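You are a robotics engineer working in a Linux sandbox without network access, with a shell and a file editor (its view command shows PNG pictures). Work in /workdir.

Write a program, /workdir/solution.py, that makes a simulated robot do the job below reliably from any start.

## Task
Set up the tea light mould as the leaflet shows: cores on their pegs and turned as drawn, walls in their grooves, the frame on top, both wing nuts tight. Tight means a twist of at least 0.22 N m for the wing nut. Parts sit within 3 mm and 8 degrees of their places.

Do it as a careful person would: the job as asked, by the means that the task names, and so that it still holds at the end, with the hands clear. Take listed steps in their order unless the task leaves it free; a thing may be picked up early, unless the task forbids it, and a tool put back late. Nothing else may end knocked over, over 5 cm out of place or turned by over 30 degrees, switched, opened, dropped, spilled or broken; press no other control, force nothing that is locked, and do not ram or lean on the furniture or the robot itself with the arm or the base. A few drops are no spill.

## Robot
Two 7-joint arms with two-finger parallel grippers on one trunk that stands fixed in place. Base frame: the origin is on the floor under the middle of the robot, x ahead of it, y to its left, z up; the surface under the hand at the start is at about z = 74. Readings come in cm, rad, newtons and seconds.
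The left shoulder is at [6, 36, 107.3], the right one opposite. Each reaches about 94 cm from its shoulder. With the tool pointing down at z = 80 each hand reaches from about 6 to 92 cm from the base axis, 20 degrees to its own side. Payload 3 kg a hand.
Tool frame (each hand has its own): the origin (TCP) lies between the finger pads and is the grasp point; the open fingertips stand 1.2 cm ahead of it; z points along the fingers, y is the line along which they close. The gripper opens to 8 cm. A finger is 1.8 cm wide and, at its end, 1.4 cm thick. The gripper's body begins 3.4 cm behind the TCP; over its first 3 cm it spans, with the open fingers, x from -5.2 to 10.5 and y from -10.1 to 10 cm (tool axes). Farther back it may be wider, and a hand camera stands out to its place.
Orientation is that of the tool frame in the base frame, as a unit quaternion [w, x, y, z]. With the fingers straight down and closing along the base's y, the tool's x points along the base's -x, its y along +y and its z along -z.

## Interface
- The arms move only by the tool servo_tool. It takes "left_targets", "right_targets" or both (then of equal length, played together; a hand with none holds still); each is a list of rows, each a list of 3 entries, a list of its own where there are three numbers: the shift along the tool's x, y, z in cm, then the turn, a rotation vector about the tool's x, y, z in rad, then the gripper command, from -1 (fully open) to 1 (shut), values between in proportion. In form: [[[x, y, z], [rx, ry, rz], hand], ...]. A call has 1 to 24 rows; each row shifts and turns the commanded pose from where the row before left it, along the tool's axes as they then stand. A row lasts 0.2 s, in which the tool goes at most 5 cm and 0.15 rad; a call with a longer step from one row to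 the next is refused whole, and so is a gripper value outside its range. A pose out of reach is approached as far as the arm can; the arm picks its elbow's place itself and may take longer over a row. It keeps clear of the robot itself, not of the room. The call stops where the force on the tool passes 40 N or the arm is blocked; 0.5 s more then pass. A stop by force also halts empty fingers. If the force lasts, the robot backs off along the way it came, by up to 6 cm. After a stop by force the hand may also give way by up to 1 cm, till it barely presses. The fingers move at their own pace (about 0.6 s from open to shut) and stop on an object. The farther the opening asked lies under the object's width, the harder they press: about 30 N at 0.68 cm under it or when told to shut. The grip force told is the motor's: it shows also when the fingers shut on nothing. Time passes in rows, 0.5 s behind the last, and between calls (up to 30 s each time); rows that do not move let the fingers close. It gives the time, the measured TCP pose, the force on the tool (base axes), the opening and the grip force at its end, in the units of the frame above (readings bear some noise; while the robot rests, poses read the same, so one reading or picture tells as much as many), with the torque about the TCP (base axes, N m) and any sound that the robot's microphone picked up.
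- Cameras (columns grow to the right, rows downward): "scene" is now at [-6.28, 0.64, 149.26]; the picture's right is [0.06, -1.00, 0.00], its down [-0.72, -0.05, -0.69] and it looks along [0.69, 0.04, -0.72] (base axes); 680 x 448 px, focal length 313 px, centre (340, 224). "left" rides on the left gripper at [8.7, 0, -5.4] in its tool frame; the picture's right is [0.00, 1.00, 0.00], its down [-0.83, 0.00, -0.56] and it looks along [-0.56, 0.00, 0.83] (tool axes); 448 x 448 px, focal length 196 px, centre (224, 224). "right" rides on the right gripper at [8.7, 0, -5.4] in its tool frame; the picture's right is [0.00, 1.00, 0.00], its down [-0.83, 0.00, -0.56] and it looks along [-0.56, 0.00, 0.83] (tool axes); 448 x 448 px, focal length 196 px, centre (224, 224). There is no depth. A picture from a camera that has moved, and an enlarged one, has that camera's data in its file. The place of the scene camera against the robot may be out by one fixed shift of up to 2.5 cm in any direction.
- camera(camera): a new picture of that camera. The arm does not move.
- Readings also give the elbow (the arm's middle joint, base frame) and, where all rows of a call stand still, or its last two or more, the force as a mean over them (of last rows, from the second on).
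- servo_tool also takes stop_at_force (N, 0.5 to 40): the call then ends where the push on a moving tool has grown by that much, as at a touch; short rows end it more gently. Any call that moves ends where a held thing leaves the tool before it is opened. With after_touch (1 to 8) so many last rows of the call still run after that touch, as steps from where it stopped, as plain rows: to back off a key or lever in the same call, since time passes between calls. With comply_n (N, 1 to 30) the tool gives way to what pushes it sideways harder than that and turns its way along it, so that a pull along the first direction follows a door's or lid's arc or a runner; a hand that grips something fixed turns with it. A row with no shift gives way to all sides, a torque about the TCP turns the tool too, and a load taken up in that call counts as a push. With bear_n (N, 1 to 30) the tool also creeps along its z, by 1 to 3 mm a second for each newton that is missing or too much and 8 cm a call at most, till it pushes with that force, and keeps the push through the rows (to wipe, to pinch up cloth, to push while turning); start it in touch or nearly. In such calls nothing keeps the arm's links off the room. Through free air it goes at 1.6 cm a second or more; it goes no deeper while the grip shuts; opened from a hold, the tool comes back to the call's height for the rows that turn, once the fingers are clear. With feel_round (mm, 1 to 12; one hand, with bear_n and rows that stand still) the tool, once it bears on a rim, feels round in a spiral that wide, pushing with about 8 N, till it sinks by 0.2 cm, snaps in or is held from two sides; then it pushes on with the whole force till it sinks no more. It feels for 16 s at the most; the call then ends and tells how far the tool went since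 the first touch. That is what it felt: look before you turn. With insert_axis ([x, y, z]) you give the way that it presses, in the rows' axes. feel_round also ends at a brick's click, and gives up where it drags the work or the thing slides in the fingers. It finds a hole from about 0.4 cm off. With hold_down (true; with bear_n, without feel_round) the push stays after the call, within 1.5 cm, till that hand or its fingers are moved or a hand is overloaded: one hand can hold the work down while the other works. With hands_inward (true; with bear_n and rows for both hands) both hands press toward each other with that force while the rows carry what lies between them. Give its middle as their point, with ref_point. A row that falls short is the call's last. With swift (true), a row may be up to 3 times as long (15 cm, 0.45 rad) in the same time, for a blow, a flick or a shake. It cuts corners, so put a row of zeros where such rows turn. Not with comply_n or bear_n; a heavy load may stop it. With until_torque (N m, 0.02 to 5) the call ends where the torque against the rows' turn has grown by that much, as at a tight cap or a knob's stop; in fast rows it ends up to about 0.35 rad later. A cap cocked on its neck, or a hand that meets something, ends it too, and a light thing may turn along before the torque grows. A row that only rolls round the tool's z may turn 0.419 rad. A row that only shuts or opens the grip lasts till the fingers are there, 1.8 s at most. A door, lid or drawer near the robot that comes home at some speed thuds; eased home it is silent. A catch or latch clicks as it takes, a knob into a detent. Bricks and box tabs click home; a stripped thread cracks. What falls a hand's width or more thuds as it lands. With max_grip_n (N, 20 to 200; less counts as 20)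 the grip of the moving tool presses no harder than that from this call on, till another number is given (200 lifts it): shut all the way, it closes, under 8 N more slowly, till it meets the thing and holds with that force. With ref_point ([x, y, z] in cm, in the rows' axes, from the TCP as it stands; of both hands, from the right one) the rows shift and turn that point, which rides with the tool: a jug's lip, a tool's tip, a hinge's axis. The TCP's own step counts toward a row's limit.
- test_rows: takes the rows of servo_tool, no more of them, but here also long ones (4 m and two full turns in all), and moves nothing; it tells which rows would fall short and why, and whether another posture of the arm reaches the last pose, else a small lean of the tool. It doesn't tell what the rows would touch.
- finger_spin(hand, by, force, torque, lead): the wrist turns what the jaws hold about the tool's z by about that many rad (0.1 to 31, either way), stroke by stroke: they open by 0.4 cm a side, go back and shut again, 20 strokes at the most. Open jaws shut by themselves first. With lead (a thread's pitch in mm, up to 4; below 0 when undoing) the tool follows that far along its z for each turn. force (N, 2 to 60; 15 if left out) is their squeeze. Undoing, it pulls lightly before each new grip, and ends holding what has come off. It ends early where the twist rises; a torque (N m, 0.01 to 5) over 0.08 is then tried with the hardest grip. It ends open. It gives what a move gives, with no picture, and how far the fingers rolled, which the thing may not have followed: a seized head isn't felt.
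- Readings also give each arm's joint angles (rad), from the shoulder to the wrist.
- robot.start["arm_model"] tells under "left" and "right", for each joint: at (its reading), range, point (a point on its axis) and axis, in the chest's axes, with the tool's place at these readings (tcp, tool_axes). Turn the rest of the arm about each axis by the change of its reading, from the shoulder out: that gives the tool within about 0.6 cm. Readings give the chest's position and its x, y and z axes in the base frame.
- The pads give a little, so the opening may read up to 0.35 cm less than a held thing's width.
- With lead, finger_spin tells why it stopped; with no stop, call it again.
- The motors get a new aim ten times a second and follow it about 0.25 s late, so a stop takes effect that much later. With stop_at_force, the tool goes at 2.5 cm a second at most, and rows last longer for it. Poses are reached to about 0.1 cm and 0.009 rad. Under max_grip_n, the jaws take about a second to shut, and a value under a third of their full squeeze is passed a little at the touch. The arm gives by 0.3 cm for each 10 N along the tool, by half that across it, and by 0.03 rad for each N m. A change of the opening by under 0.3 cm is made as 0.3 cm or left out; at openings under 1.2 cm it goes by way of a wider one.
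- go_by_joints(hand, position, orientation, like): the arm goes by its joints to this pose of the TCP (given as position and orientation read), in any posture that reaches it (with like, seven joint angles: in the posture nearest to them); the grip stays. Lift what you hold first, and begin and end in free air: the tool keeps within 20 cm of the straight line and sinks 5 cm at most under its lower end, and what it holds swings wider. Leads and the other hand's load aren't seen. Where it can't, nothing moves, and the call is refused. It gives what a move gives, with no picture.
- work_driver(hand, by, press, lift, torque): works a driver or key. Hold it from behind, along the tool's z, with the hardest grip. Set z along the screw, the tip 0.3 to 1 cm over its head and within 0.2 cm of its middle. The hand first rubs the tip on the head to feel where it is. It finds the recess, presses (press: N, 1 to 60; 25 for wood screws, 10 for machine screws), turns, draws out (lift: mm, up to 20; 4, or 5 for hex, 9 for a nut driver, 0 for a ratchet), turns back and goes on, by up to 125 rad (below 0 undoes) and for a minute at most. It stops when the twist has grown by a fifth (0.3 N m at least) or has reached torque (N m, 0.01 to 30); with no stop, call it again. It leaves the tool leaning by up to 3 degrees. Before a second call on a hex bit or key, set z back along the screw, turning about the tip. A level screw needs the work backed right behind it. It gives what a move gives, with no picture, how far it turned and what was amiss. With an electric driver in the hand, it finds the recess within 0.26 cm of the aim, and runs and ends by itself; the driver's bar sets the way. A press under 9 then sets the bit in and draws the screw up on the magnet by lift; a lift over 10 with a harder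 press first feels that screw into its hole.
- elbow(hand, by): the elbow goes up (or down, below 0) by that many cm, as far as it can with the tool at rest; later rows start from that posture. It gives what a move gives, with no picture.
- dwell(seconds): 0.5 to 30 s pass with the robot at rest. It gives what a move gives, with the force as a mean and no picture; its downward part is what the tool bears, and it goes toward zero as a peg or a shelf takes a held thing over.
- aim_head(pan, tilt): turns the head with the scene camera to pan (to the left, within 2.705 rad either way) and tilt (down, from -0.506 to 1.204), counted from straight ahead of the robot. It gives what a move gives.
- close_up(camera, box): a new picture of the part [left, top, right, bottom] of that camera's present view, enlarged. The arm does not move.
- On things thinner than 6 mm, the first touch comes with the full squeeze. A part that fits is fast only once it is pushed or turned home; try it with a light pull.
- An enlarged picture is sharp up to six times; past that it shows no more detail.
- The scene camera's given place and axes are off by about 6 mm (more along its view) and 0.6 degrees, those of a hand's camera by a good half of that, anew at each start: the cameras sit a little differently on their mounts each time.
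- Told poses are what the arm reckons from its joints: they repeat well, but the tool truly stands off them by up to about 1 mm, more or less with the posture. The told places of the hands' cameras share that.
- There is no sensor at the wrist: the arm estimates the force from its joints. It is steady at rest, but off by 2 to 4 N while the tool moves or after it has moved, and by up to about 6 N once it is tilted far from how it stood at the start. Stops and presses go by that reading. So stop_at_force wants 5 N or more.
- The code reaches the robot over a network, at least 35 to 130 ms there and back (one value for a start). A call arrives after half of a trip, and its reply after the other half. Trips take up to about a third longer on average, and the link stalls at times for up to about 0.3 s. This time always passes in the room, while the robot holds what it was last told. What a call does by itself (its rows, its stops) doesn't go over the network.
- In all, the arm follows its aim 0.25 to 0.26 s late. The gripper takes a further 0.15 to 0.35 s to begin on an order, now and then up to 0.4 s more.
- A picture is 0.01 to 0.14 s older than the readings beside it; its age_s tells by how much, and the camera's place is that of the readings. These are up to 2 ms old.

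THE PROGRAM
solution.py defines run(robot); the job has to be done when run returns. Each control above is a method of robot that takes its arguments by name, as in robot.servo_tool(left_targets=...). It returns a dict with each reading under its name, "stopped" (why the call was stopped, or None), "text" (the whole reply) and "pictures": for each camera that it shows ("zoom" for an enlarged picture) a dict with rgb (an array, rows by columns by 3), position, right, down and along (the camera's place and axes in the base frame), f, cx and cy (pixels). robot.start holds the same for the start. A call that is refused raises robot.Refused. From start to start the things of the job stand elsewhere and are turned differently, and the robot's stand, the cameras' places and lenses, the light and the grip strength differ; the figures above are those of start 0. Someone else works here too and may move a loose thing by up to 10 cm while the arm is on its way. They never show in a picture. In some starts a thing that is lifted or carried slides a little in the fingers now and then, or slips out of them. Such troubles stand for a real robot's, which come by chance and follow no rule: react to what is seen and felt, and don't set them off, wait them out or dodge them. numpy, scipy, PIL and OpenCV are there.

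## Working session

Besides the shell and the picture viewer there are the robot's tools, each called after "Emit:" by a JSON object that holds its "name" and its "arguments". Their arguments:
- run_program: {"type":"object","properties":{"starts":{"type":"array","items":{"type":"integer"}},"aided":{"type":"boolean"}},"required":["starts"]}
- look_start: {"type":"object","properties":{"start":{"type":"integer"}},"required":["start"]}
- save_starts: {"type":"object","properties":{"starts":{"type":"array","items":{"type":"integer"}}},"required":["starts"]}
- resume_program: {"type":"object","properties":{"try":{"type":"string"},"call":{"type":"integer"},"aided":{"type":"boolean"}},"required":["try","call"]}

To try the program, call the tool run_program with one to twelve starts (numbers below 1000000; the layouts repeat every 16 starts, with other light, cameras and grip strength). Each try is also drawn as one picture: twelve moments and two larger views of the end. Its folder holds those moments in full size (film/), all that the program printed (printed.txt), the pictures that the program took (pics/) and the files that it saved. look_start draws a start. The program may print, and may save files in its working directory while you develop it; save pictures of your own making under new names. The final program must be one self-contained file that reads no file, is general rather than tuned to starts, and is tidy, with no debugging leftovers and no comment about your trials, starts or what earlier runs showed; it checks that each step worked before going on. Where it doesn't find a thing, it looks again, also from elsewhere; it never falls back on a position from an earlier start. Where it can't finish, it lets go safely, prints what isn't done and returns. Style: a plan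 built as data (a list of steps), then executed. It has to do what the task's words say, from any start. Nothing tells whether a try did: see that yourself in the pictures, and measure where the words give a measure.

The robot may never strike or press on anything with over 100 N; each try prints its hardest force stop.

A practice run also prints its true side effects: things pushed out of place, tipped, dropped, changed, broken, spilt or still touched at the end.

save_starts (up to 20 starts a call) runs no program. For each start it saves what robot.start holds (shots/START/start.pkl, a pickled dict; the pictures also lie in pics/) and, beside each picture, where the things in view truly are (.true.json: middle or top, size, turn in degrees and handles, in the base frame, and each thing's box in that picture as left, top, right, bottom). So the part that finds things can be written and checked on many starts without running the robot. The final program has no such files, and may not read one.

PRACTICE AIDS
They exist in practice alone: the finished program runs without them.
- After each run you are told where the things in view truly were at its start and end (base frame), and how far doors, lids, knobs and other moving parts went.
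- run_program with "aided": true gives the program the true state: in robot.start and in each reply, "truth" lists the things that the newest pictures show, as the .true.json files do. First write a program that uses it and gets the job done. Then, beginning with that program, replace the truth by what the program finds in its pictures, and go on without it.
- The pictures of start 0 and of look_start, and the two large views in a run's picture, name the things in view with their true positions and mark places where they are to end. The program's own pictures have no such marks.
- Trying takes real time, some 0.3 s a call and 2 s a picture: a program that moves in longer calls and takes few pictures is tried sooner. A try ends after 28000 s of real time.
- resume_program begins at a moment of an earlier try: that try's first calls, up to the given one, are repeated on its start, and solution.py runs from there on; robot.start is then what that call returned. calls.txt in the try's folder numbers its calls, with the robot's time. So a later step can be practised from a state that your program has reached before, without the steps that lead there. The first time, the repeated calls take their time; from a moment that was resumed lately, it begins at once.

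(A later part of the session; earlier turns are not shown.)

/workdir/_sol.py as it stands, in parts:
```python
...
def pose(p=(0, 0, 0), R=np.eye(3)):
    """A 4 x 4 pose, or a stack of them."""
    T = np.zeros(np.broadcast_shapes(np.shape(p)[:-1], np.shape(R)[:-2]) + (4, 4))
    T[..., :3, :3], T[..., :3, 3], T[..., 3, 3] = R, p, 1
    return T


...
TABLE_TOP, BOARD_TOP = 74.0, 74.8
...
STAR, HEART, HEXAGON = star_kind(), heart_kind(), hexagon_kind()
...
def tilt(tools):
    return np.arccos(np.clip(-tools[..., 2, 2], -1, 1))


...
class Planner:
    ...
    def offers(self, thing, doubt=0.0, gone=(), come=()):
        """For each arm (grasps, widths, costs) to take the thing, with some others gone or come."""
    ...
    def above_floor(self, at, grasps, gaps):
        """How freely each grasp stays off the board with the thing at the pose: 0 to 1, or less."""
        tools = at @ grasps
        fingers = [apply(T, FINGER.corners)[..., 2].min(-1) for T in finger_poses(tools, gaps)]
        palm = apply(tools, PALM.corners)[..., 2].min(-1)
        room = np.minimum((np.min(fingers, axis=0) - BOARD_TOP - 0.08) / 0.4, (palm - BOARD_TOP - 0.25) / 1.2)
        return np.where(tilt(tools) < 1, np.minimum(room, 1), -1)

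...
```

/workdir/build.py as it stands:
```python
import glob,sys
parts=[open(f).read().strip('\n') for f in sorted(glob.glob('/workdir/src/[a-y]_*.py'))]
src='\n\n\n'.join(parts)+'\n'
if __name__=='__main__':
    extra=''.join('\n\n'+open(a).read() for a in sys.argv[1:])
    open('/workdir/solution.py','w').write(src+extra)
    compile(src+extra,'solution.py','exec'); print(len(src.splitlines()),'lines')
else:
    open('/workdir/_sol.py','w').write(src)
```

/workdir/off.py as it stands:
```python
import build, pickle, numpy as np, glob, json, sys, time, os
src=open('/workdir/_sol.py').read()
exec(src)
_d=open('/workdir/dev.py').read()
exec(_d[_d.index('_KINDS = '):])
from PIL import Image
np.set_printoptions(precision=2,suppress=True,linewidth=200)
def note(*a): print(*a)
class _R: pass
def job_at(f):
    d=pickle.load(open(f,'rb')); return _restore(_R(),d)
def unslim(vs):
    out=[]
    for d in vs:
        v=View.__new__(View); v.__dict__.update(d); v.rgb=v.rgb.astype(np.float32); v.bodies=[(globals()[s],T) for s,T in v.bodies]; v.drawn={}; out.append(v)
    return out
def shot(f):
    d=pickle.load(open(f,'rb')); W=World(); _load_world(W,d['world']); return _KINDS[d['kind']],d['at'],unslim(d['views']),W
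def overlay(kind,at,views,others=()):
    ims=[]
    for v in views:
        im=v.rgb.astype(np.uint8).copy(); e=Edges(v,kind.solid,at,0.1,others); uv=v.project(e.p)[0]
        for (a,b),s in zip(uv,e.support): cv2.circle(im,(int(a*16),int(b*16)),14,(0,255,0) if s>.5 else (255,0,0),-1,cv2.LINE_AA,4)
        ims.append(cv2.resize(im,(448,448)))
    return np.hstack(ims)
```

Emit:
{"name": "run_program", "arguments": {"starts": [32,33,43,46,47,36,42,44], "aided": true}}

```text
start 32: the program ran to its end; ended at 1506 s after 945 calls; force stops 0; side effects: none; picture: runs/039_start32/film.png
truly, at the start (base frame, cm): mould base middle [76.6, 14.8, 78.8], turned -89.0 degrees; star core middle [56.2, -14.4, 76.1], turned -103.0 degrees; heart core middle [65.1, 6.3, 76.1], turned 27.0 degrees; hexagon core middle [47.6, -16.0, 76.1], turned -161.0 degrees; grooved wall middle [72.4, 41.7, 77.0], turned 21.0 degrees; grooved wall middle [72.8, -30.7, 77.0], turned -60.0 degrees; cross wall middle [51.8, 5.0, 76.8], turned -179.0 degrees; cross wall middle [51.0, 45.6, 76.8], turned 55.0 degrees; cross wall middle [68.8, -0.5, 76.8], turned 19.0 degrees; cross wall middle [71.7, -6.7, 76.8], turned -91.0 degrees; clamp frame middle [55.7, 16.1, 75.3], turned -5.0 degrees; wing nut middle [45.7, 35.8, 75.5], turned -167.0 degrees; wing nut middle [60.6, -20.1, 75.5], turned 19.0 degrees; work board middle [63.3, 10.0, 74.4], turned -89.0 degrees; mould leaflet middle [98.4, 10.0, 87.3], turned -77.0 degrees
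truly, at the end (base frame, cm): mould base middle [76.5, 14.6, 78.8], turned -89.0 degrees; star core middle [76.6, 20.6, 77.7], turned -90.0 degrees; heart core middle [76.5, 14.6, 77.7], turned -89.0 degrees; hexagon core middle [76.5, 8.6, 77.7], turned 90.0 degrees; grooved wall middle [79.6, 14.7, 78.1], turned 90.0 degrees; grooved wall middle [73.4, 14.6, 78.1], turned -90.0 degrees; cross wall middle [76.5, 11.6, 78.4], turned 90.0 degrees; cross wall middle [76.5, 23.6, 78.4], turned -90.0 degrees; cross wall middle [76.5, 5.6, 78.4], turned -90.0 degrees; cross wall middle [76.5, 17.6, 78.4], turned 90.0 degrees; clamp frame middle [76.5, 14.7, 80.9], turned 90.0 degrees; wing nut middle [76.4, 26.5, 82.4], turned 161.0 degrees; wing nut middle [76.6, 2.7, 82.4], turned 149.0 degrees
Trouble: the wing nut was not between the fingers as meant.
The mould is set up.

start 33: the program ran to its end; ended at 1517 s after 922 calls; force stops 0; side effects: none; picture: runs/039_start33/film.png
truly, at the start (base frame, cm): mould base middle [51.2, 9.9, 78.8], turned -90.0 degrees; star core middle [60.6, 5.6, 76.1], turned -142.0 degrees; heart core middle [53.3, 38.5, 76.1], turned 87.0 degrees; hexagon core middle [54.2, -33.3, 75.3], turned -141.0 degrees; grooved wall middle [38.7, 44.6, 77.0], turned -53.0 degrees; grooved wall middle [39.9, -24.5, 77.0], turned 149.0 degrees; cross wall middle [59.3, 27.3, 76.8], turned 150.0 degrees; cross wall middle [33.1, 31.4, 76.6], turned -69.0 degrees; cross wall middle [56.0, -12.8, 76.8], turned -36.0 degrees; cross wall middle [43.8, -11.6, 76.8], turned -162.0 degrees; clamp frame middle [39.4, 9.8, 75.3], turned -90.0 degrees; wing nut middle [49.1, 50.0, 75.5], turned -30.0 degrees; wing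 nut middle [67.4, 1.8, 75.5], turned 110.0 degrees; work board middle [51.2, 9.9, 74.4], turned -90.0 degrees; mould leaflet middle [84.7, 6.1, 87.3], turned -96.0 degrees
truly, at the end (base frame, cm): mould base middle [51.1, 9.8, 78.8], turned -91.0 degrees; star core middle [51.3, 15.9, 77.7], turned -90.0 degrees; heart core middle [51.1, 9.8, 77.7], turned -90.0 degrees; hexagon core middle [51.0, 3.9, 77.7], turned 89.0 degrees; grooved wall middle [54.2, 9.8, 78.1], turned 89.0 degrees; grooved wall middle [48.0, 9.9, 78.1], turned -91.0 degrees; cross wall middle [51.1, 12.9, 78.4], turned -91.0 degrees; cross wall middle [50.9, 0.9, 78.4], turned -91.0 degrees; cross wall middle [51.2, 18.9, 78.4], turned 89.0 degrees; cross wall middle [51.0, 6.9, 78.4], turned -91.0 degrees; clamp frame middle [51.1, 9.8, 80.9], turned -91.0 degrees; wing nut middle [50.9, -2.1, 82.4], turned 40.0 degrees; wing nut middle [51.2, 21.7, 82.4], turned 29.0 degrees
Trouble: the star core slipped out of the fingers.
Trouble: the wing nut slipped out of the fingers.
The mould is set up.

start 43: the program ran to its end; ended at 1853 s after 1118 calls; force stops 0; side effects: none; picture: runs/039_start43/film.png
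truly, at the start (base frame, cm): mould base middle [69.0, -0.3, 78.8], turned -83.0 degrees; star core middle [54.8, -23.5, 76.1], turned -22.0 degrees; heart core middle [64.9, 22.7, 76.1], turned -108.0 degrees; hexagon core middle [79.4, -10.1, 76.1], turned 120.0 degrees; grooved wall middle [72.3, 36.8, 77.0], turned -43.0 degrees; grooved wall middle [64.2, -29.1, 77.0], turned -118.0 degrees; cross wall middle [51.6, 15.9, 76.8], turned -124.0 degrees; cross wall middle [77.8, 14.2, 76.8], turned -14.0 degrees; cross wall middle [81.8, 4.3, 76.8], turned 13.0 degrees; cross wall middle [84.5, -20.1, 76.8], turned -144.0 degrees; clamp frame middle [56.4, -3.1, 75.3], turned -88.0 degrees; wing nut middle [48.5, 22.3, 74.6], turned -173.0 degrees; wing nut middle [74.0, -33.6, 75.5], turned 154.0 degrees; work board middle [68.1, -2.8, 74.4], turned -88.0 degrees; mould leaflet middle [102.3, 7.2, 87.3], turned -87.0 degrees
truly, at the end (base frame, cm): mould base middle [69.0, -0.4, 78.8], turned -84.0 degrees; star core middle [68.6, 5.6, 77.7], turned -84.0 degrees; heart core middle [69.0, -0.5, 77.7], turned -84.0 degrees; hexagon core middle [69.6, -6.4, 77.7], turned 96.0 degrees; grooved wall middle [65.9, -0.8, 78.1], turned -84.0 degrees; grooved wall middle [72.1, -0.2, 78.1], turned 96.0 degrees; cross wall middle [69.3, -3.4, 78.4], turned 95.0 degrees; cross wall middle [68.7, 2.5, 78.4], turned 95.0 degrees; cross wall middle [70.0, -9.4, 78.4], turned 95.0 degrees; cross wall middle [68.1, 8.5, 78.4], turned -85.0 degrees; clamp frame middle [69.0, -0.4, 80.9], turned -84.0 degrees; wing nut middle [70.2, -12.3, 82.4], turned 5.0 degrees; wing nut middle [67.8, 11.4, 82.4], turned 82.0 degrees
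Trouble: the grooved wall is not in its place.
The mould is set up.

start 46: the program ran to its end; ended at 6791 s after 2845 calls; force stops 0; side effects: none; picture: runs/039_start46/film.png
truly, at the start (base frame, cm): mould base middle [47.3, -9.3, 78.8], turned 87.0 degrees; star core middle [57.1, 4.4, 76.1], turned 151.0 degrees; heart core middle [40.8, 23.2, 76.1], turned 96.0 degrees; hexagon core middle [57.7, -8.3, 76.1], turned 113.0 degrees; grooved wall middle [45.4, 42.1, 77.0], turned 33.0 degrees; grooved wall middle [56.2, -33.8, 77.0], turned -81.0 degrees; cross wall middle [57.3, 40.4, 76.8], turned 175.0 degrees; cross wall middle [60.5, 18.7, 76.8], turned 129.0 degrees; cross wall middle [45.6, -28.9, 76.8], turned 116.0 degrees; cross wall middle [38.8, -35.0, 76.8], turned -151.0 degrees; clamp frame middle [34.8, 3.9, 75.3], turned -91.0 degrees; wing nut middle [59.3, 29.0, 75.5], turned 113.0 degrees; wing nut middle [64.3, -12.8, 74.7], turned -132.0 degrees; mould leaflet middle [79.0, 15.0, 87.3], turned -82.0 degrees; work board middle [46.6, 3.6, 74.4], turned -91.0 degrees
truly, at the end (base frame, cm): mould base middle [47.3, -9.3, 78.8], turned 87.0 degrees; star core middle [46.9, -15.3, 77.7], turned 88.0 degrees; heart core middle [57.6, 9.5, 76.0], turned 22.0 degrees; hexagon core middle [57.7, -8.3, 76.1], turned 113.0 degrees; grooved wall middle [45.4, 42.1, 77.0], turned 33.0 degrees; grooved wall middle [56.2, -33.8, 77.0], turned -81.0 degrees; cross wall middle [57.3, 40.4, 76.8], turned 175.0 degrees; cross wall middle [60.5, 18.7, 76.8], turned 129.0 degrees; cross wall middle [45.6, -28.9, 76.8], turned 116.0 degrees; cross wall middle [38.8, -35.0, 76.8], turned -151.0 degrees; clamp frame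 middle [34.8, 3.9, 75.3], turned -91.0 degrees; wing nut middle [59.3, 29.0, 75.5], turned 113.0 degrees; wing nut middle [64.3, -12.8, 74.7], turned -132.0 degrees
Trouble: the heart core slipped out of the fingers.
Trouble: the heart core slipped out of the fingers.
Trouble: the heart core slipped out of the fingers.
Trouble: the heart core slipped out of the fingers.
Trouble: the heart core slipped out of the fingers.
Trouble: the heart core sits askew in the fingers.
Trouble: the heart core slipped out of the fingers.
Trouble: the heart core slipped out of the fingers.
Trouble: the heart core slipped out of the fingers.
Trouble: the heart core slipped out of the fingers.
Trouble: the heart core slipped out of the fingers.
Trouble: the heart core slipped out of the fingers.
Trouble: the heart core slipped out of the fingers.
Not done: heart core on its peg; hexagon core on its peg; back wall in its groove; front wall in its groove; second cross wall in its grooves; third cross wall in its grooves; first cross wall in its grooves; fourth cross wall in its grooves; frame on top; first wing nut on its stud; second wing nut on its stud; both wing nuts tight.

start 47: the program ran to its end; ended at 2025 s after 1216 calls; force stops 0; side effects: none; picture: runs/039_start47/film.png
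truly, at the start (base frame, cm): mould base middle [61.6, 4.3, 78.8], turned -92.0 degrees; star core middle [44.5, -26.1, 76.1], turned 20.0 degrees; heart core middle [62.9, 43.0, 76.1], turned 148.0 degrees; hexagon core middle [57.1, -19.5, 76.1], turned -65.0 degrees; grooved wall middle [71.2, 30.0, 77.0], turned -165.0 degrees; grooved wall middle [62.8, -35.7, 77.0], turned 103.0 degrees; cross wall middle [71.5, 2.5, 76.8], turned -177.0 degrees; cross wall middle [78.0, 0.5, 76.8], turned -8.0 degrees; cross wall middle [74.0, -6.8, 76.8], turned -120.0 degrees; cross wall middle [73.3, -30.0, 76.8], turned 37.0 degrees; clamp frame middle [49.8, 4.7, 75.3], turned -92.0 degrees; wing nut middle [54.1, 27.9, 75.5], turned 53.0 degrees; wing nut middle [79.1, -15.8, 74.7], turned 157.0 degrees; work board middle [61.6, 4.3, 74.4], turned -92.0 degrees; mould leaflet middle [94.3, 7.9, 87.3], turned -93.0 degrees
truly, at the end (base frame, cm): mould base middle [61.4, 4.4, 78.8], turned -92.0 degrees; star core middle [61.8, 10.5, 77.7], turned -91.0 degrees; heart core middle [61.4, 4.4, 77.7], turned -92.0 degrees; hexagon core middle [61.1, -1.5, 77.7], turned -92.0 degrees; grooved wall middle [64.5, 4.4, 78.1], turned 88.0 degrees; grooved wall middle [58.3, 4.6, 78.1], turned -92.0 degrees; cross wall middle [61.3, 1.5, 78.4], turned -92.0 degrees; cross wall middle [61.0, -4.5, 78.4], turned -92.0 degrees; cross wall middle [61.5, 7.5, 78.4], turned -92.0 degrees; cross wall middle [61.8, 13.4, 78.4], turned 88.0 degrees; clamp frame middle [61.4, 4.4, 80.9], turned -92.0 degrees; wing nut middle [60.9, -7.4, 82.4], turned 153.0 degrees; wing nut middle [61.8, 16.3, 82.4], turned 109.0 degrees
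Trouble: the heart core slipped out of the fingers.
Trouble: the wing nut slipped out of the fingers.
Trouble: the wing nut slipped out of the fingers.
Trouble: the wing nut slipped out of the fingers.
Trouble: the wing nut is not where it was.
Trouble: the wing nut slipped out of the fingers.
The mould is set up.

start 36: the program ran to its end; ended at 1410 s after 883 calls; force stops 0; side effects: none; picture: runs/039_start36/film.png
truly, at the start (base frame, cm): mould base middle [60.3, 8.6, 78.8], turned -88.0 degrees; star core middle [69.1, -29.5, 76.1], turned 158.0 degrees; heart core middle [76.4, 16.1, 76.1], turned -68.0 degrees; hexagon core middle [41.5, -7.2, 75.3], turned 91.0 degrees; grooved wall middle [67.3, 27.5, 77.0], turned 173.0 degrees; grooved wall middle [47.0, -27.5, 77.0], turned -92.0 degrees; cross wall middle [55.2, 34.0, 76.8], turned -16.0 degrees; cross wall middle [68.7, 18.5, 76.8], turned -143.0 degrees; cross wall middle [80.0, -15.0, 76.5], turned -114.0 degrees; cross wall middle [58.9, -17.2, 76.8], turned -170.0 degrees; clamp frame middle [48.5, 8.2, 75.3], turned -88.0 degrees; wing nut middle [68.3, 9.7, 75.5], turned 58.0 degrees; wing nut middle [63.3, -14.5, 75.5], turned 4.0 degrees; work board middle [60.3, 8.6, 74.4], turned -88.0 degrees; mould leaflet middle [94.8, 18.3, 87.3], turned -99.0 degrees
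truly, at the end (base frame, cm): mould base middle [60.5, 8.4, 78.8], turned -89.0 degrees; star core middle [60.5, 14.4, 77.7], turned -89.0 degrees; heart core middle [60.5, 8.5, 77.7], turned -89.0 degrees; hexagon core middle [60.6, 2.5, 77.7], turned 91.0 degrees; grooved wall middle [63.6, 8.6, 78.1], turned 91.0 degrees; grooved wall middle [57.3, 8.4, 78.1], turned -89.0 degrees; cross wall middle [60.2, 17.5, 78.4], turned 91.0 degrees; cross wall middle [60.4, 11.5, 78.4], turned 91.0 degrees; cross wall middle [60.6, -0.5, 78.4], turned 91.0 degrees; cross wall middle [60.6, 5.5, 78.4], turned 91.0 degrees; clamp frame middle [60.5, 8.4, 80.9], turned -89.0 degrees; wing nut middle [60.2, 20.3, 82.4], turned 178.0 degrees; wing nut middle [60.7, -3.4, 82.4], turned 40.0 degrees
The mould is set up.

start 42: the program ran to its end; ended at 1367 s after 890 calls; force stops 0; side effects: none; picture: runs/039_start42/film.png
truly, at the start (base frame, cm): mould base middle [65.8, 17.2, 78.8], turned 113.0 degrees; star core middle [51.5, -6.7, 76.1], turned 166.0 degrees; heart core middle [42.6, 38.5, 76.1], turned 46.0 degrees; hexagon core middle [57.4, -17.9, 76.1], turned 85.0 degrees; grooved wall middle [57.2, 42.8, 77.0], turned 4.0 degrees; grooved wall middle [71.0, -24.0, 77.0], turned -120.0 degrees; cross wall middle [50.3, 50.0, 76.8], turned 124.0 degrees; cross wall middle [58.7, 49.4, 76.8], turned -146.0 degrees; cross wall middle [65.5, -3.4, 76.8], turned 178.0 degrees; cross wall middle [40.0, -19.5, 76.0], turned -10.0 degrees; clamp frame middle [43.6, 13.3, 75.3], turned -99.0 degrees; wing nut middle [42.0, 43.5, 75.5], turned -167.0 degrees; wing nut middle [58.0, -24.3, 75.5], turned 41.0 degrees; work board middle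 [57.3, 11.3, 74.4], turned -86.0 degrees
truly, at the end (base frame, cm): mould base middle [65.7, 17.3, 78.8], turned 113.0 degrees; star core middle [67.9, 11.7, 77.7], turned 113.0 degrees; heart core middle [65.7, 17.3, 77.7], turned 112.0 degrees; hexagon core middle [63.4, 22.8, 77.7], turned 113.0 degrees; grooved wall middle [62.8, 16.1, 78.1], turned -67.0 degrees; grooved wall middle [68.6, 18.5, 78.1], turned 113.0 degrees; cross wall middle [69.1, 9.0, 78.4], turned -67.0 degrees; cross wall middle [64.5, 20.1, 78.4], turned 113.0 degrees; cross wall middle [66.8, 14.5, 78.4], turned 113.0 degrees; clamp frame middle [65.7, 17.3, 80.9], turned -67.0 degrees; wing nut middle [61.1, 28.3, 82.4], turned 70.0 degrees; wing nut middle [70.3, 6.3, 82.4], turned 171.0 degrees
The mould is set up.

start 44: the program ran to its end; ended at 1421 s after 898 calls; force stops 0; side effects: none; picture: runs/039_start44/film.png
truly, at the start (base frame, cm): mould base middle [51.8, 10.8, 78.8], turned -86.0 degrees; star core middle [38.6, -13.1, 76.1], turned 5.0 degrees; heart core middle [49.0, 28.3, 76.1], turned 118.0 degrees; hexagon core middle [52.8, -31.3, 75.9], turned 43.0 degrees; grooved wall middle [44.5, 42.2, 77.0], turned -177.0 degrees; grooved wall middle [59.5, -9.7, 77.0], turned 17.0 degrees; cross wall middle [61.2, 37.1, 76.8], turned -46.0 degrees; cross wall middle [61.1, 52.0, 76.8], turned 132.0 degrees; cross wall middle [67.6, 10.2, 76.8], turned 160.0 degrees; cross wall middle [62.2, 2.7, 76.8], turned 63.0 degrees; clamp frame middle [40.0, 10.1, 75.3], turned -86.0 degrees; wing nut middle [35.1, 36.4, 75.5], turned 34.0 degrees; wing nut middle [63.5, -16.0, 75.5], turned -133.0 degrees; work board middle [51.8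, 10.8, 74.4], turned -86.0 degrees; mould leaflet middle [87.2, 18.0, 87.3], turned -86.0 degrees
truly, at the end (base frame, cm): mould base middle [51.7, 10.9, 78.8], turned -87.0 degrees; star core middle [51.6, 16.9, 77.7], turned -87.0 degrees; heart core middle [51.7, 10.8, 77.7], turned -87.0 degrees; hexagon core middle [52.1, 4.8, 77.7], turned 93.0 degrees; grooved wall middle [48.6, 10.6, 78.1], turned -87.0 degrees; grooved wall middle [54.8, 11.0, 78.1], turned 93.0 degrees; cross wall middle [51.9, 7.8, 78.4], turned -87.0 degrees; cross wall middle [52.3, 1.9, 78.4], turned 94.0 degrees; cross wall middle [51.2, 19.8, 78.4], turned -87.0 degrees; cross wall middle [51.6, 13.9, 78.4], turned 93.0 degrees; clamp frame middle [51.8, 10.8, 80.9], turned -87.0 degrees; wing nut middle [51.0, 22.7, 82.4], turned -49.0 degrees; wing nut middle [52.4, -1.0, 82.4], turned 159.0 degrees
Trouble: the star core slipped out of the fingers.
The mould is set up.
```

```bash
cd /workdir && awk '/STEP heart/{p=1} p' runs/039_start46/log.txt | grep -vE "parts|check|mould| tr_" | cut -c1-175 | sed -n '1,62p'
```

```text
 379 STEP heart core on its peg cp 145
 395     o017_loc_heart e0.80 c0.98 [40.83 23.2  76.14] moved [ 0.29 -0.16 -0.09] up [-0.01 -0.03  1.  ] off level 0.09
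 395   move heart core left cost 2.3 w3.32 tilt 2>0 home grasp [0.  0.5 2.1]
 402     o018_tr_heart e0.76 c0.96 [ 0.01 -0.   -0.  ] [ 0.   0.  -0.6]
 407   gap 3.31 34.4 [1.6, -1.0, 0.2]
 409   STOP servo_tool stopped in row 2 (left hand): the held thing left the tool; the commanded pose is now the  [40.32 23.19 82.37] [ 0.15  0.07  0.18  2.84 -0.07  0.21  0.5
 467     o021_tr_star e0.83 c0.79 [-0.01 -0.01 -0.02] [-0.6 -0.1 -0.3]
 467 STEP heart core on its peg cp 188
 480     o022_loc_heart e0.71 c0.96 [28.17 24.13 75.24] moved [ 0.11  0.25 -0.33] up [ 0.73  0.69 -0.  ] off level 0.00
 513     o023_tr_heart e0.86 c0.96 [-0.07 -0.01 -0.  ] [-0.  -0.1 -1.1]
 520   gap 3.08 33.9 [0.3, -1.0, 0.3]
 526     o024_tr_heart e0.84 c0.94 [ 0.07  0.   -0.18] [-0.3 -1.  -0.2]
 566     o025_tr_heart e0.85 c0.90 [ 0.01 -0.04 -0.01] [ 0.3 -0.1  0.5]
 578 STEP heart core on its peg cp 215
 588     o026_loc_heart e0.88 c0.98 [53.82 12.4  75.99] moved [ 0.81 -0.08 -0.05] up [0.75 0.67 0.02] off level 0.14
 613     o027_tr_heart e0.75 c0.96 [-0.04  0.01 -0.  ] [-0.   0.  -0.1]
 618   gap 3.12 33.5 [-0.8, -0.2, 0.2]
 623     o028_tr_heart e0.82 c0.92 [-0.06  0.03 -0.01] [0.1 2.8 0.5]
 675     o029_tr_heart e0.82 c0.72 [0.13 0.04 0.04] [-0.3 -0.4  0.1]
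 690 STEP heart core on its peg cp 244
 703     o030_loc_heart e0.80 c0.98 [52.83 12.54 76.09] moved [-0.17  0.06  0.04] up [ 0.75  0.66 -0.03] off level 0.16
 733     o031_tr_heart e0.74 c0.96 [ 0.08  0.   -0.  ] [ 0.   0.  -0.2]
 738   gap 3.12 33.9 [-0.9, -1.9, 1.2]
 742     o032_tr_heart e0.80 c0.90 [-0.17 -0.03 -0.05] [-0.1  2.6 -0.1]
 774     o033_tr_heart e0.81 c0.78 [ 0.01 -0.03 -0.04] [0.1 0.2 0.3]
 783 STEP heart core on its peg cp 271
 794     o034_loc_heart e0.83 c0.98 [53.08 12.61 76.03] moved [ 0.07  0.13 -0.01] up [0.73 0.69 0.  ] off level 0.01
 822     o035_tr_heart e0.75 c0.96 [ 0.01  0.01 -0.  ] [-0.  -0.   0.3]
 826   gap 3.12 34.1 [1.3, -0.1, 1.1]
 830     o036_tr_heart e0.81 c0.79 [0.07 0.06 0.05] [ 0.7 -1.8  0.2]
 863   STOP servo_tool stopped in row 6 (left hand): the held thing left the tool; the commanded pose is now the  [52.92 12.83 82.15] [ 0.18  0.39  0.26  2.31 -0.22  0.47  0.6
 919     o039_tr_star e0.86 c0.85 [0.01 0.04 0.05] [ 0.5  0.3 -0.3]
 919 STEP heart core on its peg cp 311
 935     o040_loc_heart e0.80 c0.98 [52.97 12.51 76.04] moved [-0.04  0.   -0.01] up [ 0.73  0.69 -0.  ] off level 0.01
 960     o041_tr_heart e0.80 c0.96 [ 0.03 -0.   -0.  ] [-0.   0.  -0.6]
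 964   gap 3.12 34.1 [1.3, -0.7, -0.1]
 968     o042_tr_heart e0.77 c0.90 [-0.15  0.03  0.01] [-0.4  0.9 -0.3]
1015     o043_tr_heart e0.80 c0.62 [0.09 0.08 0.02] [-0.1 -0.2  0.2]
1025 STEP heart core on its peg cp 342
1034     o044_loc_heart e0.84 c0.98 [52.91 12.47 76.04] moved [-0.1  -0.01 -0.  ] up [0.73 0.69 0.  ] off level 0.00
1060     o045_tr_heart e0.74 c0.96 [ 0.01 -0.02 -0.01] [ 0.   0.  -0.1]
1063   gap 3.12 33.9 [1.3, -3.1, 0.8]
1124     o048_tr_star e0.84 c0.88 [-0.01  0.02 -0.04] [ 0.   0.4 -0.1]
1124 STEP heart core on its peg cp 383
1139     o049_loc_heart e0.80 c0.98 [52.41 12.47 76.06] moved [-0.49  0.06  0.02] up [ 0.75  0.67 -0.02] off level 0.10
1163     o050_tr_heart e0.73 c0.96 [-0.05 -0.01 -0.  ] [-0.  -0.   0.7]
1167   gap 3.12 34.0 [0.4, -0.7, 0.2]
1171     o051_tr_heart e0.80 c0.69 [ 0.11  0.07 -0.11] [-0.3 -2.  -0.4]
1207     o052_tr_heart e0.82 c0.72 [ 0.01 -0.04  0.02] [ 0.   0.1 -0.1]
1216 STEP heart core on its peg cp 413
1224     o053_loc_heart e0.83 c0.98 [52.97 12.49 76.04] moved [-0.03  0.01 -0.01] up [0.73 0.69 0.  ] off level 0.01
1250     o054_tr_heart e0.75 c0.96 [-0.01 -0.01 -0.  ] [ 0.  -0.   0.3]
1254   gap 3.12 34.2 [0.6, 0.1, 0.3]
1258     o055_tr_heart e0.79 c0.89 [-0.14  0.05  0.  ] [0.3 1.5 0.6]
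1305     o056_tr_heart e0.80 c0.78 [ 0.12  0.07 -0.07] [-0.2 -0.3  0.2]
1316 STEP heart core on its peg cp 441
1328     o057_loc_heart e0.84 c0.98 [52.47 12.59 76.04] moved [-0.54  0.11 -0.  ] up [ 0.73  0.69 -0.  ] off level 0.01
1354     o058_tr_heart e0.74 c0.96 [ 0.    0.01 -0.  ] [-0. -0.  0.]
1358   gap 3.12 34.2 [0.3, -2.5, -0.4]
1362     o059_tr_heart e0.83 c0.73 [ 0.07  0.02 -0.08] [-0.1 -1.5  0.2]
1410     o060_tr_heart e0.82 c0.84 [0.09 0.05 0.04] [ 0.9 -1.6 -0.2]
1419 STEP heart core on its peg cp 470
```

```bash
cd /workdir && cat > t_h.py <<'E'
exec(open("off.py").read())
j=job_at('runs/039_start46/cp271.pkl'); W=j.world; P=j.planner
t=[t for t in W.loose if t.kind is HEART][0]; k=HEART
print([R[2] for R in k.rests],[R[2] for R in k.set_downs])
off=P.offers(t)
for arm,(g,w,c) in off.items():
    i=np.flatnonzero(np.isfinite(c)); print(arm.side,len(i))
    seen=set()
    for n in i[np.argsort(c[i])]:
        key=(tuple(np.abs(g[n][:3,1]).round(1)),tuple(g[n][:3,2].round(1)))
        if key not in seen: seen.add(key); print('  y',g[n][:3,1],'z',g[n][:3,2],'p',g[n][:3,3],'c %.1f'%c[n],'tilt %.0f'%np.degrees(tilt(t.pose@g[n])), 'upright room %.2f'%P.above_floor(pose((0,0,BOARD_TOP)),g[[n]],w[[n]]+.6)[0])
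E
python3 t_h.py
```

```text
[array([0., 0., 1.]), array([ 0.73,  0.69, -0.  ]), array([-0., -1.,  0.])] [array([0., 0., 1.]), array([-0.73,  0.69,  0.  ]), array([ 0., -1.,  0.]), array([ 0.73,  0.69, -0.  ]), array([-0.,  0., -1.])]
left 18
  y [-0.71  0.71  0.  ] z [-0.71 -0.71 -0.  ] p [0.18 0.66 1.35] c 4.2 tilt 2 upright room -1.00
  y [ 0.71 -0.71 -0.  ] z [-0.68 -0.68 -0.26] p [0.24 0.72 1.09] c 5.1 tilt 15 upright room -1.00
  y [-0.71  0.71  0.  ] z [-0.68 -0.68  0.26] p [0.24 0.72 1.61] c 5.5 tilt 15 upright room -1.00
  y [ 0.71 -0.71 -0.  ] z [-0.61 -0.61 -0.5 ] p [0.28 0.76 1.26] c 6.0 tilt 30 upright room -1.00
right 20
  y [-0.71  0.71  0.  ] z [-0.71 -0.71 -0.  ] p [0.18 0.66 1.35] c 5.2 tilt 2 upright room -1.00
  y [-0.71  0.71  0.  ] z [-0.68 -0.68 -0.26] p [0.17 0.65 1.48] c 6.2 tilt 15 upright room -1.00
  y [-0.71  0.71  0.  ] z [-0.68 -0.68  0.26] p [0.24 0.72 1.61] c 6.5 tilt 15 upright room -1.00
  y [ 0.71 -0.71 -0.  ] z [-0.61 -0.61 -0.5 ] p [0.28 0.76 1.26] c 7.3 tilt 30 upright room -1.00
```

```bash
cd /workdir && grep -E -B5 "TROUBLE the wing" runs/039_start47/log.txt | grep -E "move|gap|TROUBLE|_loc_" | cut -c1-150; grep -E -B12 "TROUBLE" runs/039_start43/log.txt | grep -vE "mould" | cut -c1-150;  grep -E -B5 "TROUBLE" runs/039_start32/log.txt | cut -c1-150; for d in runs/039_*; do awk '/STEP/{s=$3" "$4} /insert/{ if (s ~ /^(back|front) wall/) printf "%s,%s:%s ", $3,$4,$6} /feel/{ if (s ~ /^(back|front) wall/) printf "R%s%s%s%s ", $4,$5,$6,$7} END{print ""}' $d/log.txt | sed 's/0,0://g'; done
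```

```text
1267   gap 3.69 38.4 [1.3, -0.4, 2.3]
1273   move wing nut left cost 7.5 w3.69 tilt 40>29 [53.29 28.99 75.05] grasp [ 0.06 -0.75  1.56]
1282 TROUBLE the wing nut slipped out of the fingers @ bring shift set_down travel cross arrives follow stretch check_load call 661
1359   gap 3.65 37.5 [2.7, 0.2, 2.4]
1362   move wing nut left cost 12.6 w3.65 tilt 35>52 [56.65 41.07 75.21] grasp [-0.01  0.91  0.94]
1366 TROUBLE the wing nut slipped out of the fingers @ bring shift set_down travel cross arrives follow stretch check_load call 718
1427   gap 3.65 38.3 [1.3, -1.8, 1.3]
1431   move wing nut left cost 12.7 w3.65 tilt 35>52 [50.65 41.24 75.23] grasp [-0.   -0.87  0.95]
1434 TROUBLE the wing nut slipped out of the fingers @ bring shift set_down travel cross arrives follow stretch check_load call 765
1476     o148_loc_wing e0.28 c0.71 [63.94  4.59 80.61] moved [-2.06  1.53  4.8 ] up [ 0.27 -0.22 -0.94] off level 5.53
1476 TROUBLE the wing nut is not where it was @ bring examine call 791
1770   gap 3.57 39.0 [-1.9, 1.8, 2.9]
1774   move wing nut right cost 7.4 w3.57 tilt 46>29 [ 51.73 -19.59  75.03] grasp [-0.08  0.8   1.54]
1780 TROUBLE the wing nut slipped out of the fingers @ bring shift set_down travel cross arrives follow stretch check_load call 984
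 629     o036_tr_grooved e0.79 c0.91 [ 0.11  0.19 -0.09] [ 1.5 -0.5 -0. ]
 629   move grooved wall right cost 2.8 w1.15 tilt 15>16 home grasp [ 0.54 -0.02 -0.37]
 649     o037_tr_grooved e0.81 c0.94 [ 0.01  0.21 -0.59] [ 2.3  0.3 -0.4]
 657     o039_tr_grooved e0.81 c0.92 [ 0.01 -0.07  0.18] [-0.1 -0.2  0. ]
 669 insert 0 0 left -0.26 [-0.9, 1.4, 2.9]
 683     o042_tr_grooved e0.89 c0.94 [ 0.05 -0.2   0.22] [-1.2  0.1  0.1]
 683   check back wall in i e0.89 [ 0.05 -0.2   0.22] 0.51 BAD o043_fit_grooved.jpg
 696     o044_tr_grooved e0.85 c0.97 [-0.03  0.04  0.06] [-0.3 -0.4 -0.2]
 696   check back wall in i e0.85 [ 0.02 -0.16  0.28] 0.62 BAD o045_fit_grooved.jpg
 696 TROUBLE the grooved wall is not in its place @ catch_up inspect call 288
1177     o125_loc_wing e0.71 c0.73 [ 60.62 -20.25  75.54] moved [0.08 0.   0.01] up [-0.  1.  0.] off level 0.01
1184     o126_loc_wing e0.80 c0.66 [ 60.61 -20.24  75.56] moved [-0.01  0.01  0.01] up [-0.  1.  0.] off level 0.01
1188   move wing nut right cost 15.3 w3.68 tilt 40>29 [60.34 -2.22 75.07] grasp [-0.    0.85  1.53]
1192     o127_tr_wing e0.76 c0.84 [-0.02  0.02 -0.  ] [-0.  -0.  -0.7]
1195   gap 0.00 18.8 [1.6, -0.4, 1.1]
1197 TROUBLE the wing nut was not between the fingers as meant @ bring shift pick call 642
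0.04 0.00 
-0.14 -0.12 
-0.04 0.11 R[0.160.080.13][-2.4, 0,0.1:0.06 
-0.13 -0.17 
-0.26 -0.15 -0.13 
-0.05 -0.12 

-0.10 -0.08 
```

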